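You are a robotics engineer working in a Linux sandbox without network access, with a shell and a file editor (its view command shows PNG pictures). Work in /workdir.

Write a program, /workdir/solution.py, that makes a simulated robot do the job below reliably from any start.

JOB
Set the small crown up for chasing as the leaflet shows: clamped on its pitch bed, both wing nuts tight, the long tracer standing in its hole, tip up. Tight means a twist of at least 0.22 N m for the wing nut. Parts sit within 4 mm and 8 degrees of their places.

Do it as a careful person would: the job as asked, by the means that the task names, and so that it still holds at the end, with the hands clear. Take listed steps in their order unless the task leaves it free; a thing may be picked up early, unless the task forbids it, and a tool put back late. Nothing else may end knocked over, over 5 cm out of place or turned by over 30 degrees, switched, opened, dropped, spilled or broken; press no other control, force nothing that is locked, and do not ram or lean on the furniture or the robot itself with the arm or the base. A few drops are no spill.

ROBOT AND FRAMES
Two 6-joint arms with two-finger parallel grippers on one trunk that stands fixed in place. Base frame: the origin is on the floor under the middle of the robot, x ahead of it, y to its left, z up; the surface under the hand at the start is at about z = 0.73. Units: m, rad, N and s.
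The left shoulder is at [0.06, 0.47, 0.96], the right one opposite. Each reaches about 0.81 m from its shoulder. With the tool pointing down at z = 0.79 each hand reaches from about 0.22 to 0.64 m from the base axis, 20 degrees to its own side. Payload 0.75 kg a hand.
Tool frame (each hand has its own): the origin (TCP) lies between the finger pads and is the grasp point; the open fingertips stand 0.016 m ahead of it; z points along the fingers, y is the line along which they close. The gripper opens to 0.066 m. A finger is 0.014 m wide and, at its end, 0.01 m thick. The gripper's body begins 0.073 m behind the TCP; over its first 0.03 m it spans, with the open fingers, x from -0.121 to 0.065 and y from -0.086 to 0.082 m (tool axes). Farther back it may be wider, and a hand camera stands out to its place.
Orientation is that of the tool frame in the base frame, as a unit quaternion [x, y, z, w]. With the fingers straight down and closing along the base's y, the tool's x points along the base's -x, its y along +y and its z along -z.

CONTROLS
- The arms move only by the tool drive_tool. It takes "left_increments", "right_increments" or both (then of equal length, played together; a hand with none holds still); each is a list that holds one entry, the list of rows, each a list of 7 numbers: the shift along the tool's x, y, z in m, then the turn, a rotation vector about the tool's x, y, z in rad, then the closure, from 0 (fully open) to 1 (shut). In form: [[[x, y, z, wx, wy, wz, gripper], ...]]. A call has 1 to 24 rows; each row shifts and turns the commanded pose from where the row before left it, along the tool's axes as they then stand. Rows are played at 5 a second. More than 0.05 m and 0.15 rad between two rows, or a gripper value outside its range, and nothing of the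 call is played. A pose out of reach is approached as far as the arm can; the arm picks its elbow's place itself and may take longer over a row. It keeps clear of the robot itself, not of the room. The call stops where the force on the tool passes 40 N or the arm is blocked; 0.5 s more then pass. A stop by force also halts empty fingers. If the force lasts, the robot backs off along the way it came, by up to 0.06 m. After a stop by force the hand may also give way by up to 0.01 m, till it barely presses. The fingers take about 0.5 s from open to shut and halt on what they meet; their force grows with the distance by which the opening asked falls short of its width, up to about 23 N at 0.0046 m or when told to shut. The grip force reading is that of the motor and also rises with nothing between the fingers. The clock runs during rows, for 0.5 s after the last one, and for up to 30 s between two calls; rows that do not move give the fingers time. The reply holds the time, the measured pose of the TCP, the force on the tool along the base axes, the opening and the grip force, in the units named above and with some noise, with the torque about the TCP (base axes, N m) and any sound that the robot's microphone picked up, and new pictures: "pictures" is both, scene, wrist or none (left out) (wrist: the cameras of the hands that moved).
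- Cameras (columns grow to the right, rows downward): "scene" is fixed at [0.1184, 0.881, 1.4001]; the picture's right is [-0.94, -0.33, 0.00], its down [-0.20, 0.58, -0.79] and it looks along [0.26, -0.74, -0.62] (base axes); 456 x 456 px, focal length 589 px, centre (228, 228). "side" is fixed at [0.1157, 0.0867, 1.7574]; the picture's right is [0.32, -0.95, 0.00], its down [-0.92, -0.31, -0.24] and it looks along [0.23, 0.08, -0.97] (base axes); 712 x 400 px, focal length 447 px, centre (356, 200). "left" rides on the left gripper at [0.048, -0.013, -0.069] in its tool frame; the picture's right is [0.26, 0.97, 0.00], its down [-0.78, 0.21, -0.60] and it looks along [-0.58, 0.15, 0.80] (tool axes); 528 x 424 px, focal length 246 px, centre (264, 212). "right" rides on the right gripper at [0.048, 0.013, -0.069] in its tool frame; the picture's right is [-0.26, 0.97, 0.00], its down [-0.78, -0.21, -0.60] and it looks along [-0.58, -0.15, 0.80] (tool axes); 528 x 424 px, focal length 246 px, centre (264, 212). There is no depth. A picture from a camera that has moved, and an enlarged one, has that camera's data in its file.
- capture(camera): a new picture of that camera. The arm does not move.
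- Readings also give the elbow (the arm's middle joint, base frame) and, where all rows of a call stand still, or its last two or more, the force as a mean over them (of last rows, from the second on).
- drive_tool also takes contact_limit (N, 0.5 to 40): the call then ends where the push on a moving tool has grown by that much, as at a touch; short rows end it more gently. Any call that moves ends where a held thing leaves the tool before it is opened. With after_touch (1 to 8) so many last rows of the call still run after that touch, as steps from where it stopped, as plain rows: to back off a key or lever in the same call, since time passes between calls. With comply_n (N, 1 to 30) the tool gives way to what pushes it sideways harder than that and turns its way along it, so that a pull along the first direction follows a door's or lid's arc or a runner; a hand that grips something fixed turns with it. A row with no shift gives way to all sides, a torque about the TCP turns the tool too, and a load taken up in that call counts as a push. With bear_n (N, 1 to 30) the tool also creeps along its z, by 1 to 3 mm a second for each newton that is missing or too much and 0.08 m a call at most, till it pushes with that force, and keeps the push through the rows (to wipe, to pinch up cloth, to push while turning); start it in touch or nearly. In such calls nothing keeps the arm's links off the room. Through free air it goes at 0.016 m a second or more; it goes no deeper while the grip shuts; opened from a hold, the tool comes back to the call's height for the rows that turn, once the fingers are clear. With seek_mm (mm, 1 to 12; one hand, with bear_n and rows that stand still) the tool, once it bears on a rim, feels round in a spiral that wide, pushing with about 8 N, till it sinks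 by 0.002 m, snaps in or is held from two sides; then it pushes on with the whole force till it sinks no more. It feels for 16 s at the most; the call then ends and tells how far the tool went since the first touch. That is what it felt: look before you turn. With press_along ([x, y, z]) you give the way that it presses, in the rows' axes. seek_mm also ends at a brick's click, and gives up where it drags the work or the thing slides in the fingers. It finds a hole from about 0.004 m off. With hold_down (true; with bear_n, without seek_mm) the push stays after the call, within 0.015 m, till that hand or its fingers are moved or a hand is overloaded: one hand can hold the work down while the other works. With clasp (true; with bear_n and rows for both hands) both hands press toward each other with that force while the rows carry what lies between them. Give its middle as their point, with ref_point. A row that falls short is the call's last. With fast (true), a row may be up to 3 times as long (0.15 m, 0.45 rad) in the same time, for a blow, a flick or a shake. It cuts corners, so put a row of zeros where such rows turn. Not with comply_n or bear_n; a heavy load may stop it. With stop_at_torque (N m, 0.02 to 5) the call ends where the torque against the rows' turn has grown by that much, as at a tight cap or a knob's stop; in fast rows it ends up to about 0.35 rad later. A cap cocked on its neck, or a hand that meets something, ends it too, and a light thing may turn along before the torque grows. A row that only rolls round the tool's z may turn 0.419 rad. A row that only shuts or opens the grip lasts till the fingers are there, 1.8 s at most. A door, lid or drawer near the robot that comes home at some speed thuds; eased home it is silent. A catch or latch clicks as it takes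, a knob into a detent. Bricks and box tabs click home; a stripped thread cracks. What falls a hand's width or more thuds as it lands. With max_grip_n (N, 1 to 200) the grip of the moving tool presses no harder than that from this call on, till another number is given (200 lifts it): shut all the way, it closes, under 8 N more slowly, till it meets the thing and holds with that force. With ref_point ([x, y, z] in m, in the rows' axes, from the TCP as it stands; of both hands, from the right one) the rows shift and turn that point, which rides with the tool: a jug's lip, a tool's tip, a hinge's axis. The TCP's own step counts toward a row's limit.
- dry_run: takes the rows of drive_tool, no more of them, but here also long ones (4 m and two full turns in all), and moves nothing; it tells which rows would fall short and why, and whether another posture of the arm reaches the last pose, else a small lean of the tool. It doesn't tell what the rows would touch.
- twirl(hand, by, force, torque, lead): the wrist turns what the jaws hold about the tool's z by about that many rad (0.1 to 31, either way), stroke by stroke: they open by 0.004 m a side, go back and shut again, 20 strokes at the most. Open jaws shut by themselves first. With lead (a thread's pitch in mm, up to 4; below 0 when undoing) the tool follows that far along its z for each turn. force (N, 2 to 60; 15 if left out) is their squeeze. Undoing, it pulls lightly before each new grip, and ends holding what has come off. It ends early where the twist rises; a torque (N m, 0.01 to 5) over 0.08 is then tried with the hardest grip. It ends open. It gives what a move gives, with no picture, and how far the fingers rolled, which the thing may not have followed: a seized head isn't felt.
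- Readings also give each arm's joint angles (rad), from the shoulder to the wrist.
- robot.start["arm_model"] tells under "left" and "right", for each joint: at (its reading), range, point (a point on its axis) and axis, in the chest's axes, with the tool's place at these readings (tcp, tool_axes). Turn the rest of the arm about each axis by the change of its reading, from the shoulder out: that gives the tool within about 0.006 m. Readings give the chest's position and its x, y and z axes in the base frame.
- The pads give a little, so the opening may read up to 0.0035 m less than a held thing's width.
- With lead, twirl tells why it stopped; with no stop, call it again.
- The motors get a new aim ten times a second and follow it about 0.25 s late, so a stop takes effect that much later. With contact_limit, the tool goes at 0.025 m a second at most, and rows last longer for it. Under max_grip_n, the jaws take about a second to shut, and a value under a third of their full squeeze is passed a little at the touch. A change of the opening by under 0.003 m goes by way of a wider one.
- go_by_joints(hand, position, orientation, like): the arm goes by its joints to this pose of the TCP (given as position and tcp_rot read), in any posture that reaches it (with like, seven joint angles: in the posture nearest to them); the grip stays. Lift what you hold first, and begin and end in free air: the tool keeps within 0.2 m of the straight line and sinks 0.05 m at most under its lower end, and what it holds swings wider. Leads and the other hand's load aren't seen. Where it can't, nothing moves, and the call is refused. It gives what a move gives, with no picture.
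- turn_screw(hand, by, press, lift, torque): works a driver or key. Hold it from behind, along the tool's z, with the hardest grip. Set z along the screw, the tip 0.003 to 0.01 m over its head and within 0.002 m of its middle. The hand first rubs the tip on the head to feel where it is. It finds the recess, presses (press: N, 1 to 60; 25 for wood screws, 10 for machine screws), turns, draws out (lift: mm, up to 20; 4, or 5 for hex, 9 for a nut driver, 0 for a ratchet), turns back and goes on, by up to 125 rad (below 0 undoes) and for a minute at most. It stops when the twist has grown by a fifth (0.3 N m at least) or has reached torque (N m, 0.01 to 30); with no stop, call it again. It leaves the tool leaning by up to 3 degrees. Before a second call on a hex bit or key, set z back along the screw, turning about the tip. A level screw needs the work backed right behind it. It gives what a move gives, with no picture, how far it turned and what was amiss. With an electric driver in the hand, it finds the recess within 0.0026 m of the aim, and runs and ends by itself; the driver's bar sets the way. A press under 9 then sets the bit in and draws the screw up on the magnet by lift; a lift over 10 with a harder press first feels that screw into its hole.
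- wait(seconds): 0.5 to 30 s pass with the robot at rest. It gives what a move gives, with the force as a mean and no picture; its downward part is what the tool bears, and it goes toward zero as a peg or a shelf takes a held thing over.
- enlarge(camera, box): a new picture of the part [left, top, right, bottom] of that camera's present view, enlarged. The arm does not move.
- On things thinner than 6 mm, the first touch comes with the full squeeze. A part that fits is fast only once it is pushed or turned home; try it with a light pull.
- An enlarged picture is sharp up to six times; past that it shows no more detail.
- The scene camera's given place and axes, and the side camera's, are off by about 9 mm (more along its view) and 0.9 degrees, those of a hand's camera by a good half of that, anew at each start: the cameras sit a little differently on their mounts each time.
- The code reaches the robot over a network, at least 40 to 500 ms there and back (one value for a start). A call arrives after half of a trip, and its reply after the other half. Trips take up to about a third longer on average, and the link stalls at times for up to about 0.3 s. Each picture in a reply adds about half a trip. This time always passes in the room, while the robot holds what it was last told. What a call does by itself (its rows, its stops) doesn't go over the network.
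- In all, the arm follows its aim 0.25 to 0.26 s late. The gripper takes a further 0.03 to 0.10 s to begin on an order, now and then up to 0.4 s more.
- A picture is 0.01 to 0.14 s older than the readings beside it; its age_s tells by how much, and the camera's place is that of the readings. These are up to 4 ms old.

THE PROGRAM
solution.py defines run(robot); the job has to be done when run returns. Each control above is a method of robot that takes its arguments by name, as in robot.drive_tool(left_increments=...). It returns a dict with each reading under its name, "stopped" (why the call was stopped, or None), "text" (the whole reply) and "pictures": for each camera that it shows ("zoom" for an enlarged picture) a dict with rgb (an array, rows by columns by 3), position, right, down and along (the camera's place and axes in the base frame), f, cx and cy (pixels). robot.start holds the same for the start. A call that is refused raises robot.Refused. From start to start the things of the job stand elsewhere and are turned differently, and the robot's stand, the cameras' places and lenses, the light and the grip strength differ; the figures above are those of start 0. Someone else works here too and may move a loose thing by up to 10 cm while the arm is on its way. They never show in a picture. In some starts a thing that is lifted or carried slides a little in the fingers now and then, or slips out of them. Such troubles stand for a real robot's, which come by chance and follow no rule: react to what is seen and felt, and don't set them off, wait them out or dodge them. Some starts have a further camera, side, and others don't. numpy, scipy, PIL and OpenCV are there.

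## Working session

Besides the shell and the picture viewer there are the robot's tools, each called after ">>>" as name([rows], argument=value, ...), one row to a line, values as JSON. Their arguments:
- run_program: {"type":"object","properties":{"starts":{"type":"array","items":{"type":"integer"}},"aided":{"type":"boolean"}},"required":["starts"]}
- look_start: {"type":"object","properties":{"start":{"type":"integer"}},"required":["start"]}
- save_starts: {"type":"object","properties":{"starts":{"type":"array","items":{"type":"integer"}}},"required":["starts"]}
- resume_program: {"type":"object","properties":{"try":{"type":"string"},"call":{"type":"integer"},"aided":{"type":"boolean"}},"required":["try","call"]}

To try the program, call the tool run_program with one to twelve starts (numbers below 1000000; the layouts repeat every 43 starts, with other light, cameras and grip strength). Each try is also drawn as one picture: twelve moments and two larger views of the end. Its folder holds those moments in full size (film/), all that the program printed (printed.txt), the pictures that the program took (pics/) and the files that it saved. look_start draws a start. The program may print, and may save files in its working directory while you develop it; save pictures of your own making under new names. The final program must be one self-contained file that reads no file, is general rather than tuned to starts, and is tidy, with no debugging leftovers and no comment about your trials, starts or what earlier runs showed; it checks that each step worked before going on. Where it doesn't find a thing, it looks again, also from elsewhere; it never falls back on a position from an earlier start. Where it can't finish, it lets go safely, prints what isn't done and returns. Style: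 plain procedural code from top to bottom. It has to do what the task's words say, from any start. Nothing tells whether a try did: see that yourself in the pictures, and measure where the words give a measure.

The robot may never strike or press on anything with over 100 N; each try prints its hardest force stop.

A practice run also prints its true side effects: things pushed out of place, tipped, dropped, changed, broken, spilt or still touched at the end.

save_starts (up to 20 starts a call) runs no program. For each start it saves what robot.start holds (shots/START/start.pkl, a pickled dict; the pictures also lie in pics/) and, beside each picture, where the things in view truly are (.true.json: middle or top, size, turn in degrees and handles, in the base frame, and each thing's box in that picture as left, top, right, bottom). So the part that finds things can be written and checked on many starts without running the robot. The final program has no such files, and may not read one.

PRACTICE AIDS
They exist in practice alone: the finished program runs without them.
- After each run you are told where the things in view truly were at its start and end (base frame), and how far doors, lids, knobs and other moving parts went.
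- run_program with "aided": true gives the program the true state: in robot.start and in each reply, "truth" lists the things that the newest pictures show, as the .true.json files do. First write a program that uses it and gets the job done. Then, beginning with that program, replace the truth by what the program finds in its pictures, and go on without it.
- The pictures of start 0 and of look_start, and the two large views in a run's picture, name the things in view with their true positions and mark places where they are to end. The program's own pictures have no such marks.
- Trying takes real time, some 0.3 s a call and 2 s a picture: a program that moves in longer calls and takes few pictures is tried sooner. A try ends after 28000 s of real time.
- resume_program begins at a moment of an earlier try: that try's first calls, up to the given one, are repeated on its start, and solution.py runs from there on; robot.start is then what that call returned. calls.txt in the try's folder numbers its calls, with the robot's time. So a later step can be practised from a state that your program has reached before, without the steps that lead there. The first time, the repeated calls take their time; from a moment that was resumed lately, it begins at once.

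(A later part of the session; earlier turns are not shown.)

```bash
cd /workdir; cat src/a_geometry.py src/b_things.py src/c_fit.py src/d_arm.py
```

```text
"""Sets the small crown up for chasing: bed, crown, bar, two wing nuts, tracer.

All places are kept in the work frame: the origin lies on the board under the middle of the clamp's base, y points
from the square hole toward the studs and z points up. Shapes are written in mm, everything else in m and rad.
"""
import itertools

import cv2
import numpy as np
from scipy.spatial import ConvexHull
from scipy.spatial.transform import Rotation

MM = 0.001
DEG = np.pi / 180
HANDS = ('left', 'right')
SIDE = {'left': -1, 'right': 1}
OTHER = {'left': 'right', 'right': 'left'}


# ---------------------------------------------------------------- poses

def shift(x=0.0, y=0.0, z=0.0):
    pose = np.eye(4)
    pose[:3, 3] = x, y, z
    return pose


def spin(axis, angle):
    """The turn about x, y or z (axis 0, 1 or 2)."""
    pose = np.eye(4)
    i, j = (axis + 1) % 3, (axis + 2) % 3
    pose[i, i] = pose[j, j] = np.cos(angle)
    pose[j, i] = np.sin(angle)
    pose[i, j] = -pose[j, i]
    return pose


def to_pose(six):
    """The pose of a shift and a rotation vector."""
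    pose = shift(*six[:3])
    pose[:3, :3] = cv2.Rodrigues(np.array(six[3:], float))[0]
    return pose


def to_six(pose):
    return np.r_[pose[:3, 3], Rotation.from_matrix(pose[:3, :3]).as_rotvec()]


def inv(pose):
    return np.linalg.inv(pose)


def norm(vectors):
    return np.linalg.norm(vectors, axis=-1)


def unit(vectors):
    return vectors / (norm(vectors)[..., None] + 1e-12)


def apply(pose, points):
    return np.asarray(points) @ pose[:3, :3].T + pose[:3, 3]


def nudged(pose, six):
    """The pose shifted, and turned about its own origin, along the outer axes."""
    return shift(*pose[:3, 3]) @ to_pose(six) @ shift(*-pose[:3, 3]) @ pose


def between(start, end):
    """The nudge that leads from one pose to another."""
    return np.r_[end[:3, 3] - start[:3, 3], Rotation.from_matrix(end[:3, :3] @ start[:3, :3].T).as_rotvec()]


# ---------------------------------------------------------------- shapes

def solid(points, drawn=True):
    """The convex body round these points: its faces, and its edges with the normals of the two faces at each."""
    hull = ConvexHull(np.array(points, float) * MM)
    faces = hull.equations
    i, k = np.nonzero(hull.neighbors > np.arange(len(faces))[:, None])
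    j = hull.neighbors[i, k]
    bend = (faces[i, :3] * faces[j, :3]).sum(1)
    ends = [hull.points[hull.simplices[i, (k + n) % 3]] for n in (1, 2)]
    edges = np.stack(ends + [faces[i, :3], faces[j, :3]], 1)
    keep = (bend < 0.99999) & drawn
    return dict(faces=np.unique(faces.round(7), axis=0), edges=edges[keep], sharp=bend[keep] < 0.8,
                corners=hull.points[hull.vertices])


def block(xs, ys, zs, drawn=True):
    return solid([(x, y, z) for x in xs for y in ys for z in zs], drawn)


def circle(radius, z, x=0, y=0):
    angles = np.arange(24) * 15 * DEG
    return np.c_[x + 1.006 * radius * np.cos(angles), y + 1.006 * radius * np.sin(angles), np.full(24, z)]


def lathed(profile, x=0, y=0, drawn=True):
    return solid(np.vstack([circle(radius, z, x, y) for radius, z in profile]), drawn)


def rim(loop, normal=(0, 0, 1)):
    """The rim of a hole in a face."""
    loop = np.array(loop, float) * MM
    normals = np.tile(normal, (len(loop), 1))
    return dict(faces=None, edges=np.stack([loop, np.roll(loop, -1, 0), normals, normals], 1),
                sharp=np.ones(len(loop), bool), corners=loop)


def oblong(xs, ys, z):
    return [(xs[0], ys[0], z), (xs[1], ys[0], z), (xs[1], ys[1], z), (xs[0], ys[1], z)]


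def behind(points, eye, shape, pose, margin=-0.0001):
    """Which of the points the shape hides from the eye."""
    points, eye = apply(inv(pose), points), apply(inv(pose), eye)
    hidden = np.zeros(len(points), bool)
    for part in shape:
        faces = part['faces']
        if faces is not None:
            at_point = points @ faces[:, :3].T + faces[:, 3] - margin
            at_eye = faces[:, :3] @ eye + faces[:, 3] - margin
            crossing = at_point / (at_point - at_eye + 1e-15)
            enters = np.where(at_point > 0, np.where(at_eye < 0, crossing, 2), 0).max(1)
            leaves = np.where((at_point <= 0) & (at_eye > 0), crossing, 1).min(1)
            hidden |= enters < leaves
    return hidden


def outline(shape, pose, eye, spacing):
    """Points on the edges seen from the eye, about `spacing` rad apart, each with the way across the edge."""
    near = apply(inv(pose), eye)
    edges = np.concatenate([part['edges'] for part in shape])
    sharp = np.concatenate([part['sharp'] for part in shape])
    facing = ((near - edges[:, :1]) * edges[:, 2:]).sum(2) > 0
    edges = edges[(facing[:, 0] != facing[:, 1]) | (facing.all(1) & sharp)]
    along, sight = edges[:, 1] - edges[:, 0], near - edges[:, :2].mean(1)
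    lengths = norm(np.cross(along, sight)) / (sight ** 2).sum(1) / spacing
    ends = np.r_[0, np.cumsum(lengths)]
    steps = np.arange(0.5, ends[-1], max(1, ends[-1] / 4000))
    i = np.searchsorted(ends, steps) - 1
    points = edges[i, 0] + along[i] * ((steps - ends[i]) / lengths[i])[:, None]
    across = unit(np.cross(along[i], near - points))
    across *= np.where((across * (edges[i, 2] + edges[i, 3])).sum(1) < 0, -1, 1)[:, None]
    points, across = apply(pose, points), across @ pose[:3, :3].T
    seen = ~behind(points, eye, shape, pose)
    return points[seen], across[seen]


# ---------------------------------------------------------------- the things of the job

STUDS = ((-68.0, 46.0), (68.0, 46.0))
BASE = [block((-85, 85), (-120, 120), (8.1, 31.6)),
        block((-87, 87), (-122, 122), (0, 8.1), drawn=False),
        rim(oblong((-30.6, 30.6), (-32.7, 82.8), 31.7)),
        rim(oblong((-7.4, 7.4), (-92.4, -77.6), 31.7))]
BASE += [lathed(profile, x, y) for x, y in STUDS for profile in (
    ((11.8, 31.6), (11.8, 36.4)), ((7.8, 36.4), (7.8, 103.1)), ((3.95, 103.1), (3.95, 122.3), (2.95, 123.8)))]
BED = [block((-27.8, 27.8), (-54.8, 54.8), (0.3, 29.7))]
CROWN = [lathed(profile) for profile in (
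    ((1, -47), (9, -43), (10.5, -41), (12.5, -37), (13, -35)),
    ((13, -35), (18.5, -30), (21, -22), (20.5, -14), (19, -10)),
    ((19, -10), (21.5, -7), (20, -3)),
    ((20, -3), (24.5, 2), (28.7, 13), (29, 25), (28.5, 36), (27.5, 41), (24, 47)))]
BAR = [block((-82.5, 82.5), (-12, 12), (0, 11.7)), block((-25, 25), (-10, 10), (-3, 0), drawn=False),
       rim(circle(4.5, 11.8, -68.3)), rim(circle(4.5, 11.8, 68.3))]
WING = ((8.5, 3), (18.1, 8.1), (19.1, 10.1), (20.4, 18.4), (19.4, 20.9), (16.7, 21.9), (13, 21.9), (11, 20.6), (7, 12))
NUT = [lathed(((9.35, 0), (7.4, 12.1))), rim(circle(4.35, 12.2))]
NUT += [solid([(side * r, y, z) for r, z in WING for y in (-1.9, 1.9)]) for side in (-1, 1)]
TRACER = [block((-4.9, 4.9), (-4.9, 4.9), (-47.3, 26)),
          solid(oblong((-4.9, 4.9), (-4.9, 4.9), 26) + oblong((-0.4, 0.4), (-4.6, 4.6), 47.7))]
BOARD_X, BOARD_Y, TABLE_Z = (-150, 220), (-370, 370), -15
STANDS = [block((x - 5, x + 5), (-210, -170), (0, 12)) for x in (-25, 65)]
STANDS += [block((x - 4, x + 4), (-307, -263), (0, 18)) for x in (107, 152)]
STANDS += [block((-75, -5), (y - 5, y + 5), (0, 20)) for y in (228.5, 279)]

FINGER = [[(x, y, z) for z, xs, ys in sections for x in xs for y in ys] for sections in (
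    ((16, (-1.3, 8.7), (0, 1.4)), (-28, (-19, 16), (3, 21))),
    ((-28, (-19, 16), (3, 22)), (-58, (-31, 26), (4, 27))))]
FINGERS = [[solid(np.array(piece) * (1, side, 1)) for piece in FINGER] for side in (-1, 1)]


def fingers_at(pose, gap):
    return [(shape, pose @ shift(y=side * gap / 2)) for side, shape in zip((-1, 1), FINGERS)]


# ---------------------------------------------------------------- fitting shapes to pictures

def project(view, points):
    local = apply(inv(view['camera']), points)
    depth = np.maximum(local[..., 2:], 0.001)
    return local[..., :2] / depth * view['f'] + view['centre']


def sample(image, pixels):
    pixels = pixels.astype(np.float32)
    return cv2.remap(image, pixels[..., 0], pixels[..., 1], cv2.INTER_LINEAR, borderMode=cv2.BORDER_REPLICATE)


def make_view(picture, camera):
    """A picture made ready for fitting: its brightness and two colour differences, and the camera's pose."""
    rgb = cv2.GaussianBlur(picture['rgb'].astype(np.float32), (0, 0), 0.7)
    mix = np.float32([[0.33, 0.33, 0.33], [1.2, -1.2, 0], [0.6, 0.6, -1.2]])
    return dict(rgb=rgb, tones=rgb @ mix.T, f=picture['f'], camera=camera, hiding=[],
                centre=np.array([picture['cx'], picture['cy']]) - 0.5)


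def in_sight(view, points, border=2):
    """Which of the points lie in the picture with nothing known in front of them."""
    pixels = project(view, points)
    seen = ((pixels > border) & (pixels < np.array(view['rgb'].shape[1::-1]) - border - 1)).all(1)
    for shape, pose in view['hiding']:
        seen[seen] = ~behind(points[seen], view['camera'][:3, 3], shape, pose, 0.0006)
    return seen


def edge_points(view, shape, pose, spacing=4):
    """The shape's visible edge points, their pixels, their normals there, and how a nudge moves them along these."""
    camera = view['camera']
    points, across = outline(shape, pose, camera[:3, 3], spacing / view['f'])
    seen = in_sight(view, points)
    points, across = points[seen], across[seen]
    flat = across @ camera[:3, :2]
    scale = view['f'] / ((points - camera[:3, 3]) @ camera[:3, 2]) / norm(flat)
    slopes = np.c_[across, np.cross(points - pose[:3, 3], across)] * scale[:, None]
    return project(view, points), unit(flat), slopes


def edge_peaks(view, pixels, normals, reach):
    """The places and strengths of the picture's edges within reach (px) across each edge point."""
    steps = np.arange(-reach - 1, reach + 1.1, 0.5)
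    profile = sample(view['tones'], pixels[:, None] + normals[:, None] * steps[:, None])
    change = norm(profile[:, 2:] - profile[:, :-2])
    before, here, after = change[:, :-2], change[:, 1:-1], change[:, 2:]
    peak = (here >= before) & (here > after)
    places = steps[2:-2] + peak * 0.25 * (before - after) / np.minimum(before - 2 * here + after, -1e-6)
    return places, peak * here ** 2 / (here ** 2 + 8 ** 2)


def fit(view, shape, pose, spread, reaches):
    """Moves the shape, within the covariance `spread`, onto the edges in the view.

    Returns its pose, the share of its visible edges that were found (overall, and in the worst direction), and what
    the picture tells of the pose (information).
    """
    prior, total = np.linalg.inv(spread), np.zeros(6)
    for reach in reaches:
        pixels, normals, slopes = edge_points(view, shape, pose)
        if len(pixels) < 12:
            return pose, (0.0, 0.0), np.zeros((6, 6))
        places, strengths = edge_peaks(view, pixels, normals, reach)
        step = np.zeros(6)
        for width in np.geomspace(reach / 2, max(reach / 6, 0.6), 7):
            weights = strengths * np.exp(-0.5 * ((places - (slopes @ step)[:, None]) / width) ** 2)
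            support = weights.sum(1)
            offsets = (weights * places).sum(1) / (support + 1e-9)
            support = support / (support + 0.15)
            weighted = slopes.T * support / (8 * width ** 2)
            step = np.linalg.solve(weighted @ slopes + prior, weighted @ offsets - prior @ total)
        pose, total = nudged(pose, step), total + step
    shares = np.linalg.solve(normals.T @ normals + 0.5 * np.eye(2), normals.T * support @ normals)
    return pose, (support.mean(), np.linalg.eigvals(shares).real.min()), weighted @ slopes


def best_slide(view, shape, pose, reach):
    """The slide of the shape's outline over the picture, up to `reach` px, that meets most edges, and its score."""
    if 'edges' not in view:
        dx, dy = (cv2.Sobel(view['tones'], -1, *order) / 8 for order in ((1, 0), (0, 1)))
        change = np.stack([norm(dx * np.cos(a) + dy * np.sin(a)) for a in np.arange(8) * np.pi / 8])
        aligned = (change / (change.max(0) + 1e-6)) ** 4 * change ** 2 / (change ** 2 + 8 ** 2)
        view['edges'] = np.pad([cv2.GaussianBlur(layer, (0, 0), 1.0) for layer in aligned],
                               ((0, 0), (80, 80), (80, 80)), constant_values=0.1)
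    pixels, normals, _ = edge_points(view, shape, pose)
    if len(pixels) < 8:
        return np.zeros(2), 0.0
    layers = np.round(np.arctan2(normals[:, 1], normals[:, 0]) / np.pi * 8).astype(int) % 8
    votes = sum(view['edges'][layer, v - reach:v + reach + 1, u - reach:u + reach + 1]
                for layer, (u, v) in zip(layers, np.round(pixels).astype(int) + 80)) / len(pixels)
    v, u = np.unravel_index(votes.argmax(), votes.shape)
    return np.array([u - reach, v - reach]), votes.max()


# ---------------------------------------------------------------- the arms: kinematics and calibration

UPPER, CRANK, FOREARM, WRIST = 0.3, 0.06, 0.3, 0.2
LOWEST = np.array([-2.9, -1.7, 0.45, -2.85, 0.25, -2.92])
HIGHEST = np.array([2.9, 1.22, 2.95, 2.85, 2.1, 2.92])
DOWN = np.diag([-1.0, 1, -1, 1])
# How far off may be: the six joints' zeros, the hand's camera on its mount, and the arm's foot in the work frame.
DOUBT = np.r_[0.06, 0.01, 0.01, 0.05, 0.04, 0.04, [0.006] * 3, [0.009] * 3, 0.03, 0.03, 0.006, 0.001, 0.001]
WOBBLE = np.diag([0.0004] * 3 + [0.0015] * 3) ** 2

ARMS = {}
NOW = {}


def links(hand, angles):
    """The frames of the six joints and of the tool, from the shoulder."""
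    side = SIDE[hand]
    frames = [spin(2, side * angles[0])]
    for step in (spin(1, angles[1]), shift(CRANK, 0, UPPER) @ spin(1, angles[2]),
                 shift(z=FOREARM) @ spin(2, side * angles[3]), spin(1, angles[4]), spin(2, side * angles[5]),
                 shift(z=WRIST)):
        frames.append(frames[-1] @ step)
    return frames


def solve_angles(hand, poses):
    """The joint angles that bring the tool to poses given from the shoulder; the arm is straight where too far."""
    wrist = poses[..., :3, 3] - WRIST * poses[..., :3, 2]
    upper, crank = np.hypot(UPPER, CRANK), np.arctan2(CRANK, UPPER)
    bend = np.arccos(np.clip((norm(wrist) ** 2 - upper ** 2 - FOREARM ** 2) / (2 * upper * FOREARM), -1, 1))
    heading = np.arctan2(wrist[..., 1], wrist[..., 0])
    lean = (np.arctan2(norm(wrist[..., :2]), wrist[..., 2])
            - np.arctan2(FOREARM * np.sin(bend), upper + FOREARM * np.cos(bend)))
    along = np.stack([np.sin(lean + bend) * np.cos(heading), np.sin(lean + bend) * np.sin(heading),
                      np.cos(lean + bend)], -1)
    across = np.stack([-np.sin(heading), np.cos(heading), 0 * heading], -1)
    rest = np.stack([np.cross(across, along), across, along], -2) @ poses[..., :3, :3]
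    side = SIDE[hand]
    return np.stack([side * heading, lean - crank, bend + crank, side * np.arctan2(rest[..., 1, 2], rest[..., 0, 2]),
                     np.arccos(np.clip(rest[..., 2, 2], -1, 1)), side * np.arctan2(rest[..., 2, 1], -rest[..., 2, 0])],
                    -1)


def read_angles(hand):
    return np.array(NOW[hand + '_joint angles'])[[0, 1, 3, 4, 5, 6]]


def read_tool(hand):
    """The tool's pose as the motors tell it, from the shoulder."""
    pose = shift(*(NOW[hand + '_position'] - ARMS[hand]['shoulder']))
    pose[:3, :3] = Rotation.from_quat(NOW[hand + '_tcp_rot']).as_matrix()
    return pose


def read_camera(hand, picture):
    pose = shift(*(picture['position'] - ARMS[hand]['shoulder']))
    pose[:3, :3] = Rotation.from_matrix(np.array([picture[k] for k in ('right', 'down', 'along')]).T).as_matrix()
    return pose


def foot(hand, errors):
    return nudged(ARMS[hand]['foot'], np.r_[errors[12:], 0])


def heading(hand, place):
    """The way from the arm's shoulder to a place, as an angle in the work frame."""
    x, y = np.asarray(place)[:2] - ARMS[hand]['foot'][:2, 3]
    return np.arctan2(y, x)


def true_tool(hand, angles):
    """Where the tool truly is, in the work frame, when the joints read these angles."""
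    errors = ARMS[hand]['errors']
    return foot(hand, errors) @ links(hand, angles + errors[:6])[-1]


def tool(hand):
    angles = read_angles(hand)
    return true_tool(hand, angles) @ inv(links(hand, angles)[-1]) @ read_tool(hand)


def angles_for(hand, poses):
    """The joint readings at which the tool truly has these poses in the work frame."""
    errors = ARMS[hand]['errors']
    return solve_angles(hand, inv(foot(hand, errors)) @ poses) - errors[:6]


def in_range(angles):
    return ((angles > LOWEST) & (angles < HIGHEST)).all(-1)


def mount(hand):
    """The hand's camera in the tool's frame."""
    return ARMS[hand]['mount'] @ to_pose(ARMS[hand]['errors'][6:12])


def true_camera(hand, shot, errors):
    """The camera's true pose for a shot: the joint readings, and the camera as read in the tool's frame at them."""
    angles, camera = shot
    return foot(hand, errors) @ links(hand, angles + errors[:6])[-1] @ camera @ to_pose(errors[6:12])


def camera_slopes(hand, shot):
    """The camera's pose, and how each of the arm's errors moves it, as a motion about the work frame's origin."""
    errors = ARMS[hand]['errors']
    camera = true_camera(hand, shot, errors)
    moves = [true_camera(hand, shot, errors + step) @ inv(camera) for step in np.eye(len(errors)) * 1e-6]
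    return camera, np.array([[*move[:3, 3], move[2, 1], move[0, 2], move[1, 0]] for move in moves]).T / 1e-6


def learn_errors(hand):
    """Finds the arm's errors from all its sightings of the base."""
    arm = ARMS[hand]
    for turn in range(2):
        information, pull = np.diag(DOUBT ** -2), -arm['errors'] / DOUBT ** 2
        for shot, seen, weight in arm['sightings']:
            camera, slopes = camera_slopes(hand, shot)
            miss = to_six(seen @ inv(camera))
            if turn:
                weight = weight / (1 + (miss @ weight @ miss / 25) ** 2)
            information, pull = information + slopes.T @ weight @ slopes, pull + slopes.T @ weight @ miss
        arm['spread'] = np.linalg.inv(information)
        arm['errors'] = arm['errors'] + arm['spread'] @ pull


def note_sighting(hand, shot, seen, information):
    weight = np.linalg.inv(np.linalg.inv(information + 1e-3 * np.eye(6)) + WOBBLE)
    sightings = ARMS[hand]['sightings']
    sightings.append((shot, seen, weight))
    del sightings[12:-12]
    learn_errors(hand)


def set_up_arms(start):
    NOW.update(start)
    for hand in HANDS:
        ARMS[hand] = arm = dict(shoulder=start['chest position'] + np.array([0.06, -0.47 * SIDE[hand], 0]),
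                                errors=np.zeros(len(DOUBT)), spread=np.diag(DOUBT ** 2), sightings=[],
                                grip=0.0, held=None, trim=np.zeros(6), adrift=True)
        arm['foot'] = shift(*arm['shoulder'])
        arm['aim'] = read_tool(hand)
        arm['mount'] = inv(read_tool(hand)) @ read_camera(hand, start['pictures'][hand])
```

```bash
cd /workdir; cat src/e_room.py src/f_move.py src/g_look.py
```

```text
# ---------------------------------------------------------------- keeping clear

ROOM = [block(BOARD_X, BOARD_Y, (-60, 0)), block((-150, 700), (-900, 900), (-90, TABLE_Z)),
        block((-150, 700), (440, 900), (-90, 130)),
        solid([(x, y, z) for x, z in ((228, TABLE_Z), (360, 250), (450, TABLE_Z)) for y in (-300, 300)])]
ROUND_STUDS = [lathed(((7.5, 103), (7.5, 123.8)), x, y) for x, y in STUDS]
TRUNK = [solid([(x, y, z) for x, z in ((0, 600), (170, 600), (170, 865), (150, 930), (100, 960), (0, 960))
                for y in (-700, 700)])]
TRUNK += [block((0, 135), (y - 100, y + 100), (900, 1050)) for y in (-470, 470)]
THINGS = {}
# The bench's frame is the work frame as it was before anything moved the clamp.
PLACES = {'bench': np.eye(4)}


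def skin(corners, spacing):
    """Points all over the six-sided body with these eight corners (mm)."""
    corners = np.array(corners, float).reshape(2, 2, 2, 3)
    counts = [int(norm(np.diff(corners, axis=axis)).max() / spacing) + 2 for axis in range(3)]
    shares = [np.linspace((1, 0), (0, 1), count) for count in counts]
    points = np.einsum('ai,bj,ck,ijkd->abcd', *shares, corners)
    outer = np.ones(counts, bool)
    outer[1:-1, 1:-1, 1:-1] = False
    return points[outer] * MM


def box_skin(xs, ys, zs, spacing=14):
    return skin([(x, y, z) for x in xs for y in ys for z in zs], spacing)


FINGER_SKIN = np.vstack([skin([(x, y, z) for z, xs, ys in ((16, (-7, 7), (0, 10)), (-28, (-19, 16), (0, 21)))
                               for x in xs for y in ys], 8), skin(FINGER[1], 8)])
BODY_SKIN = np.vstack([box_skin((-25, 25), (-86, 86), (-88, -72), 11), box_skin((-32, 32), (-86, 86), (-135, -88), 12),
                       box_skin((-35, 35), (-35, 35), (-235, -135), 24), box_skin((25, 65), (-26, 26), (-92, -66), 11),
                       box_skin((-121, -35), (-32, 32), (-150, -88))])


def hand_skin(gap):
    return np.vstack([BODY_SKIN, FINGER_SKIN + (0, gap / 2, 0), FINGER_SKIN * (1, -1, 1) - (0, gap / 2, 0)])


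def shape_skin(shape):
    """Points on a thing's outside: its corners, and more along its long edges."""
    points = [part['corners'][::1 + len(part['corners']) // 40] for part in shape if part['faces'] is not None]
    for edge in np.concatenate([part['edges'] for part in shape]):
        if norm(edge[1] - edge[0]) > 0.02:
            points.append(np.linspace(edge[0], edge[1], int(norm(edge[1] - edge[0]) / 0.008)))
    return np.vstack(points)


def obstacles(but=None):
    """The convex parts of all that stands about, each with its box in the work frame."""
    bodies = [(BASE + ROUND_STUDS, np.eye(4)), (ROOM + STANDS, PLACES['bench']),
              (TRUNK, ARMS['left']['foot'] @ shift(*-ARMS['left']['shoulder']))]
    bodies += [(thing['shape'], thing['pose']) for thing in THINGS.values()
               if thing is not but and thing['pose'] is not None]
    return [part for shape, pose in bodies for part in placed_parts(shape, pose)]


def placed_parts(shape, pose):
    corners = [(part['faces'], apply(pose, part['corners'])) for part in shape if part['faces'] is not None]
    return [(faces @ inv(pose), points.min(0), points.max(0)) for faces, points in corners]


def clearance(points, parts, enough=0.03):
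    """How near the points come to the parts, up to `enough`."""
    low, high, nearest = points.min(0) - enough, points.max(0) + enough, enough
    for faces, part_low, part_high in parts:
        if (part_low < high).all() and (part_high > low).all():
            near = points[((points > part_low - enough) & (points < part_high + enough)).all(1)]
            if len(near):
                nearest = min(nearest, (near @ faces[:, :3].T + faces[:, 3]).max(1).min())
    return nearest


def moving_skin(hand):
    """The hand as it is now, with what it holds."""
    held = ARMS[hand]['held']
    points = hand_skin(NOW[hand + '_finger_gap'])
    return points if held is None else np.vstack([points, apply(held['in_hand'], shape_skin(held['shape']))])


# ---------------------------------------------------------------- moving

ROBOT = {}


def call(control, **arguments):
    reply = getattr(ROBOT['robot'], control)(**arguments)
    NOW.update(reply)
    return reply


def grip_for(gap):
    return float(np.clip(1 - gap / 0.066, 0, 1))


def play(hand, aims, rest=0, **options):
    """Leads the commanded pose through the aims, a row each; tells whether the arm went all the way."""
    arm = ARMS[hand]
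    aims = [arm['aim'], *aims]
    rows = [[*to_six(inv(start) @ end).tolist(), arm['grip']] for start, end in zip(aims, aims[1:])]
    rows += [[0, 0, 0, 0, 0, 0, arm['grip']]] * rest
    for first in range(0, len(rows), 24):
        reply = call('drive_tool', **{hand + '_increments': [rows[first:first + 24]]}, **options)
        if reply['stopped'] or 'out of reach' in reply['text']:
            arm.update(aim=read_tool(hand), adrift=True)
            return False
    arm['aim'] = aims[-1]
    return True


def tie_aim(hand):
    """Makes the robot's commanded pose the same as the one noted here again, after a stop has left that in doubt."""
    arm = ARMS[hand]
    if arm['adrift']:
        try:
            call('go_by_joints', hand=hand, position=(arm['aim'][:3, 3] + arm['shoulder']).tolist(),
                 orientation=Rotation.from_matrix(arm['aim'][:3, :3]).as_quat().tolist(),
                 like=NOW[hand + '_joint angles'])
            arm['adrift'] = False
        except ROBOT['robot'].Refused:
            pass


def set_grip(hand, grip, **options):
    ARMS[hand]['grip'] = grip
    return play(hand, [], rest=1, **options)


def play_angles(hand, waypoints, stride=0.04, turn=0.14, **options):
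    """Leads the commanded joint angles through the waypoints, in rows no longer than a stride and a turn."""
    aims, start = [], solve_angles(hand, ARMS[hand]['aim'])
    for end in waypoints:
        count = 1
        while True:
            poses = [links(hand, angles)[-1] for angles in np.linspace(start, end, count + 1)]
            steps = np.array([between(a, b) for a, b in zip(poses, poses[1:])])
            excess = max(norm(steps[:, :3]).max() / stride, norm(steps[:, 3:]).max() / turn,
                         np.abs(end - start).max() / count / 0.2)
            if excess <= 1:
                break
            count = max(count + 1, int(count * excess))
        aims += poses[1:]
        start = end
    return play(hand, aims, **options)


def dead_band(hand, angles):
    """The middle and half width of the band by which each joint's command leads its reading, for sag and friction."""
    reach = norm((links(hand, angles)[5] @ shift(z=0.06))[:2, 3])
    middle = np.array([0, 9 - 38 * reach, 2, 0, -3.5, 0]) * MM + ARMS[hand]['trim']
    return middle, np.array([4, 30 * reach - 2, 7, 2.5, 2.5, 4]) * MM


def follow(hand, waypoints, learn=True, **options):
    """Takes the joints' readings through the waypoints, commanding as much beyond each as friction holds them back."""
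    arm = ARMS[hand]
    start = at = solve_angles(hand, read_tool(hand))
    lead, commands = solve_angles(hand, arm['aim']) - at, []
    for angles in waypoints:
        middle, half = dead_band(hand, angles)
        change = angles - at
        way = np.sign(change) * (np.abs(change) > 0.0008)
        edge = middle + way * half * np.where(np.abs(change) > 0.02, 1, 0.75)
        short = ((edge - lead) * way > 0) | (np.abs(change) > 0.02)
        lead, at = np.where(short, edge, lead), angles
        commands.append(np.maximum(angles + lead, LOWEST - 0.1))
    went = play_angles(hand, commands, **options)
    if went and learn:
        at = solve_angles(hand, read_tool(hand))
        moved = ((at - start) * way > 0.003) | (np.abs(change) > 0.02)
        arm['trim'] = np.clip(arm['trim'] + 0.4 * moved * (commands[-1] - at - middle - way * half), -0.05, 0.05)
    return went


def slide(hand, goal, stride=0.012, **options):
    """Moves the tool along a straight line."""
    start = tool(hand)
    way = between(start, goal)
    count = int(max(norm(way[:3]) / stride, norm(way[3:]) / 0.1)) + 1
    poses = np.array([nudged(start, way * share) for share in np.arange(1, count + 1) / count])
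    return follow(hand, angles_for(hand, poses), **options)


def relax(hand):
    """Puts the joints' commands in the middle of their friction, so that the arm does not creep from where it is."""
    angles = solve_angles(hand, read_tool(hand))
    play_angles(hand, [angles + dead_band(hand, angles)[0]])


def swung(aim, turn):
    """The commanded pose turned at the wrist, whose joints follow small steps far better than those of the arm."""
    return aim @ shift(z=-WRIST) @ to_pose([0, 0, 0, *turn]) @ shift(z=WRIST)


def swing_for(hand, goal, point):
    """The turn at the wrist that brings a point of the tool over its place, and how far that turn lifts the point."""
    now = tool(hand)
    moves = np.cross(now[:3, :2].T, apply(now, point) - apply(now, (0, 0, -WRIST))).T
    miss = apply(goal, point) - apply(now, point)
    turn = np.r_[0.85 * np.linalg.solve(moves[:2], miss[:2]), 0.6 * between(now, goal)[3:] @ now[:3, 2]]
    turn = np.clip(turn, -0.025, 0.025)
    return turn, moves[2] @ turn[:2]


def wiggle(hand):
    """Leads the fingertips round a small circle, so that a part that presses on a rim finds its way in."""
    aim, angles = ARMS[hand]['aim'], np.arange(0, 541, 60) * DEG
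    play(hand, [swung(aim, (0.012 * np.cos(angle), 0.012 * np.sin(angle), 0)) for angle in angles] + [aim])


def lower(hand, goal, point, guided=0.0, wiggle_over=np.inf):
    """Sinks to a pose in short steps, the wrist keeping a point over its place but for the last, guided stretch.

    It ends there, or where the tool presses on something; returns how far above its place the point stays.
    """
    lag, drags, wiggles = 0.0, [], 2
    for _ in range(40):
        at = apply(tool(hand), point)
        miss = apply(goal, point) - at
        push = NOW[hand + '_force'][2] - (np.median(drags) if drags else 3)
        stalled = lag > 0.03 or (lag > 0.003 and push > 4.5) or (lag > 0 and push > 10)
        if miss[2] > -0.0008 or (stalled and not (wiggles and wiggle_over < -miss[2] < guided + 0.008)):
            break
        if stalled:
            wiggles -= 1
            wiggle(hand)
            lag = max(lag - (at - apply(tool(hand), point))[2], 0)
            continue
        step = np.clip(-miss[2], 0.0015, 0.003)
        turn, lift = swing_for(hand, goal, point) if -miss[2] > guided else (np.zeros(3), 0.0)
        if not play(hand, [raised(hand, swung(ARMS[hand]['aim'], turn), -max(step + lift, step / 2))]):
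            lag = 0.0
            break
        sunk = at[2] - apply(tool(hand), point)[2]
        lag = lag + step - sunk if sunk < 0.4 * step else 0.0
        if lag == 0:
            drags.append(NOW[hand + '_force'][2])
    height = (apply(tool(hand), point) - apply(goal, point))[2]
    if lag > 0.003:
        play(hand, [raised(hand, ARMS[hand]['aim'], lag - 0.001)])
    return height


def raised(hand, aim, by):
    """The commanded pose shifted so that the tool truly goes straight up."""
    return shift(*(read_tool(hand) @ inv(tool(hand)))[:3, 2] * by) @ aim


def roll(hand, angle, step=0.41, **options):
    """Turns the wrist alone, till its joint is commanded to this angle about the tool's z."""
    aim = ARMS[hand]['aim']
    by = angle - SIDE[hand] * solve_angles(hand, aim)[5]
    count = int(abs(by) / step) + 1
    return play(hand, [aim @ spin(2, by * (k + 1) / count) for k in range(count)], **options)


def route(hand, goal):
    """Joint waypoints to the goal angles that keep the hand and its load clear, rising no more than needed."""
    start, points, parts = read_angles(hand), moving_skin(hand), obstacles()

    def room(angles):
        return clearance(apply(true_tool(hand, angles), points), parts)

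    def free(begin, end, least):
        count = int(np.abs(end - begin) @ (0.6, 0.6, 0.5, 0.25, 0.25, 0.13) / 0.015) + 3
        return all(room(angles) > least for angles in np.linspace(begin, end, count)[1:-1])

    rise = np.array([0, -1, 0, 0, 0, 0])
    at_start, at_goal = min(room(start), 0.018) - 0.003, min(room(goal), 0.018) - 0.003
    if free(start, goal, min(at_start, at_goal, 0.015) if np.abs(goal - start).max() < 0.3 else 0.018):
        return [goal]
    for height in (0.05, 0.1, 0.16, 0.24, 0.33, 0.45, 0.6):
        for up, down in ((height, 0), (0, height), (height, height / 3), (height / 3, height), (height, height)):
            first, second = start + up * rise, goal + down * rise
            if free(first, second, 0.02) and free(start, first, at_start) and free(second, goal, at_goal):
                return [first] * (up > 0) + [second] * (down > 0) + [goal]
    return None


def travel(hand, goal, **options):
    """Takes the tool to a pose by a clear way; tells whether it got there."""
    angles = angles_for(hand, goal)
    waypoints = route(hand, angles) if in_range(angles) else None
    if waypoints is None:
        return False
    tie_aim(hand)
    stride = 0.04 if ARMS[hand]['held'] is None else 0.025
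    return follow(hand, waypoints, stride=stride, rest=1, **options)


def park(hand):
    """Puts the arm up and out of the way, on its own side."""
    angles = np.array([0.15, -0.35, 1.95, 0, 1.45, 0.15])
    if np.abs(read_angles(hand) - angles)[:3].max() > 0.1:
        travel(hand, true_tool(hand, angles))


# ---------------------------------------------------------------- looking

# Colours against the board's, as the middle and half width of redness, yellowness and log brightness.
COLOURS = {'red': ((0.52, -0.25, -0.3), (0.19, 0.2, 1.2)), 'wood': ((0.205, 0.155, 0.15), (0.07, 0.075, 1.0)),
           'brass': ((0.25, 0.72, -0.3), (0.32, 0.47, 1.4)), 'silver': ((0.05, 0.08, 0.7), (0.07, 0.085, 1.0)),
           'pitch': ((0.05, 0.04, -1.1), (0.055, 0.075, 1.15)), 'steel': ((0.045, 0.095, -0.3), (0.07, 0.08, 0.9))}


def log_colour(rgb):
    red, green, blue = np.moveaxis(np.log(rgb + 8), -1, 0)
    return np.stack([red - green, 2 * green - red - blue, (red + green + blue) / 3], -1)


def likeness(view, colour, pixels):
    """How well these pixels agree with a colour; an overexposed channel is taken to be as bright as that asks for."""
    middle, width = COLOURS[colour]
    redness, yellowness, _ = view['board'] + middle
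    rgb = sample(view['rgb'], pixels)
    burnt = (rgb > 246) & ((rgb[..., 2:] <= 246) | (colour == 'silver'))
    for channel, step in ((1, redness + yellowness), (0, redness)):
        expected = (rgb[..., channel + 1] + 8) * np.exp(step) - 8
        rgb[..., channel] = np.maximum(rgb[..., channel], expected * burnt[..., channel])
    return np.exp(-(((log_colour(rgb) - view['board'] - middle) / width) ** 4).sum(-1))


def grid(xs, ys, z, spacing):
    x, y = np.meshgrid(np.arange(*xs, spacing), np.arange(*ys, spacing), indexing='ij')
    return np.stack([x, y, np.full(x.shape, z)], -1)


def balance(hand, view):
    """Notes the board's colour in this view, or keeps the last one where little of the board is seen."""
    points = apply(PLACES['bench'], grid((-0.14, 0.21), (-0.36, 0.36), 0, 0.008).reshape(-1, 3))
    points = points[in_sight(past(view), points)]
    board = ARMS[hand].setdefault('board', np.array([-0.025, 0.015, 4.83]))
    if len(points) > 30:
        colours = log_colour(sample(view['rgb'], project(view, points)[None]))[0]
        for width in ((0.1, 0.12, 0.6), (0.03, 0.04, 0.5)):
            near = colours[(np.abs(colours - board) < width).all(1)]
            board = np.median(near, 0) if len(near) > 25 else board
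    ARMS[hand]['board'] = view['board'] = board


def aim_view(hand, view):
    """Gives the view its camera's true pose, and the fingers that hide part of it."""
    view['camera'] = true_camera(hand, view['shot'], ARMS[hand]['errors'])
    view['tool'] = view['camera'] @ inv(mount(hand))
    view['hiding'] = fingers_at(view['tool'], NOW[hand + '_finger_gap'])


def read_view(hand, picture):
    view, angles = make_view(picture, None), read_angles(hand)
    view['shot'] = angles, inv(links(hand, angles)[-1]) @ read_camera(hand, picture)
    aim_view(hand, view)
    balance(hand, view)
    return view


def past(view, but=None):
    """The view with the base and the known things added to what hides part of it."""
    bodies = [] if but is BASE else [(BASE, np.eye(4))]
    for thing in THINGS.values():
        if thing is not but and thing['pose'] is not None:
            bodies.append((thing['shape'], thing['pose']))
    for hand in HANDS:
        held = ARMS[hand]['held']
        if held is not None and held is not but:
            bodies.append((held['shape'], tool(hand) @ held['in_hand']))
    return dict(view, hiding=view['hiding'] + bodies)


def sight_base(hand, view):
    """Fits the base in the view and learns the arm's errors from it; tells whether the base was found."""
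    camera, slopes = camera_slopes(hand, view['shot'])
    spread = slopes @ ARMS[hand]['spread'] @ slopes.T + 4 * WOBBLE
    seen = past(view, BASE)
    pixels, _, moves = edge_points(seen, BASE, np.eye(4))
    if len(pixels) < 100:
        return False
    doubt = np.sqrt(((moves @ spread) * moves).sum(1).mean())
    fits = []
    for roll in ((-3, 0, 3) if doubt > 4 else (0,)):
        base = camera @ spin(2, roll * DEG) @ inv(camera)
        if doubt > 2:
            du, dv = best_slide(seen, BASE, base, int(min(4 * doubt, 60)))[0] * 0.85 / view['f']
            base = camera @ to_pose([0, 0, 0, -dv, du, 0]) @ inv(camera) @ base
        fits.append(fit(seen, BASE, base, spread, (12, 6, 4, 3) if doubt > 2 else (6, 3, 3)))
    base, (share, _), information = max(fits, key=lambda found: found[1])
    if share < 0.62:
        return False
    note_sighting(hand, view['shot'], inv(base) @ camera, information)
    aim_view(hand, view)
    balance(hand, view)
    return True


def snap(hand):
    """A view from where the hand is."""
    return read_view(hand, call('capture', camera=hand)['pictures'][hand])


def close_up(hand, view, points, most=4):
    """An enlarged view of these points, if that is worth a picture."""
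    size = np.array(view['rgb'].shape[1::-1])
    pixels = project(view, points)
    zoom = min(most, *(size / (np.ptp(pixels, axis=0) + 24)))
    if zoom < 1.5:
        return view
    corner = np.clip((pixels.min(0) + pixels.max(0) - size / zoom) / 2, 0, size - size / zoom)
    box = [int(side) for side in (*corner, *(corner + size / zoom))]
    return read_view(hand, call('enlarge', camera=hand, box=box)['pictures']['zoom'])


def view_pose(hand, target, distance, roll=None, lean=0.0, swing=0.0, above=0.02):
    """The tool pose, of those that are reached and clear, that best sees the target from this far.

    Roll is the tool's heading in the work frame; lean and swing tip it away from the shoulder and across that way.
    """
    out = heading(hand, target)
    rolls = out + np.arange(-150, 151, 30) * DEG if roll is None else roll + np.array([0, -20, 20, -40, 40]) * DEG
    sight = apply(mount(hand), distance * np.array([0, -np.sin(21 * DEG), np.cos(21 * DEG)]))
    poses, costs = [], []
    for extra in np.arange(-10, 51, 6) * DEG:
        for turn in rolls:
            pose = spin(2, out) @ spin(1, -lean - extra) @ spin(0, swing) @ spin(2, turn - out) @ DOWN
            poses.append(shift(*target) @ pose @ shift(*-sight))
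            costs.append(2 * abs(extra) + (0 if roll is None else abs(turn - roll)))
    angles = angles_for(hand, np.array(poses))
    costs = costs + 0.1 * np.abs(angles - read_angles(hand)).max(1)
    points, parts = moving_skin(hand), obstacles()
    for k in np.argsort(costs):
        if in_range(angles[k]) and clearance(apply(poses[k], points), parts, above) >= above:
            return poses[k]
    return None


def look(hand, target, distance, **options):
    """Goes to look at a point and returns the view, or None where the arm cannot."""
    pose = view_pose(hand, np.asarray(target, float), distance, **options)
    if pose is None or not travel(hand, pose):
        return None
    return snap(hand)


def spot_base(views, floor):
    """The base's rough pose, from where the views show its red wood near the floor pose; None if they do not."""
    plane = apply(floor, grid((-0.35, 0.35), (-0.6, 0.6), 0.031, 0.005))
    red = np.zeros(plane.shape[:2], np.float32)
    for view in views:
        seen = in_sight(view, plane.reshape(-1, 3)).reshape(red.shape)
        red += seen * (2 * likeness(view, 'red', project(view, plane)) - 1)
    around = grid((-0.17, 0.171), (-0.17, 0.171), 0, 0.005)
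    best = (0.3, None)
    for yaw in np.arange(-90, 90, 3) * DEG:
        outside = (np.abs(apply(spin(2, -yaw), around))[..., :2] - (0.085, 0.12)).max(-1)
        kernel = np.where(outside < 0, 1.0, np.where(outside < 0.025, -0.5, 0))
        votes = cv2.filter2D(red, -1, kernel / np.abs(kernel).sum(), borderType=cv2.BORDER_CONSTANT)
        if votes.max() > best[0]:
            x, y, _ = plane.reshape(-1, 3)[votes.argmax()]
            best = (votes.max(), shift(x, y, floor[2, 3]) @ spin(2, yaw))
    return best[1]


def find_base(start):
    """Looks for the base, sweeping the arms over the table if need be, and makes its frame the work frame."""
    views = [read_view(hand, start['pictures'][hand]) for hand in HANDS]
    for hand, turn in ((None, 0), ('left', 0.6), ('right', 0.6), ('left', 1.0), ('right', 1.0), ('left', 0.2)):
        if hand:
            park(OTHER[hand])
            tie_aim(hand)
            follow(hand, [np.array([turn, 0.2, 1.35, 0, 1.45, 0])], rest=1)
            views.append(snap(hand))
        base = spot_base(views, shift(0.45, 0, 0.7445))
        if base is not None:
            for arm in ARMS.values():
                arm['foot'] = inv(base) @ arm['foot']
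            return True
    return False


def calibrate(hand):
    """Learns the arm's errors by looking at the base from many sides; tells whether they are known well enough."""
    arm = ARMS[hand]
    park(OTHER[hand])
    for distance, roll, lean, swing in ((0.36, 0, 0, 0), (0.33, 70, 0, 12), (0.27, 130, 15, 25), (0.26, 10, 35, 0),
                                        (0.27, -130, 15, -25), (0.3, -70, 0, -12), (0.22, 0, 0, 0),
                                        (0.33, 40, 20, -20), (0.33, -40, 20, 20), (0.3, 100, 0, 0), (0.3, -100, 0, 0)):
        view = look(hand, (0, 0.015, 0.04), distance, roll=heading(hand, (0, 0)) + roll * DEG, lean=lean * DEG,
                    swing=swing * DEG, above=0.05)
        base = None if view is None or arm['sightings'] else spot_base([view], np.eye(4))
        if base is not None:
            arm['foot'] = inv(base) @ arm['foot']
            aim_view(hand, view)
        if view is not None:
            sight_base(hand, view)
        if len(arm['sightings']) >= 7:
            break
    return len(arm['sightings']) >= 4
```

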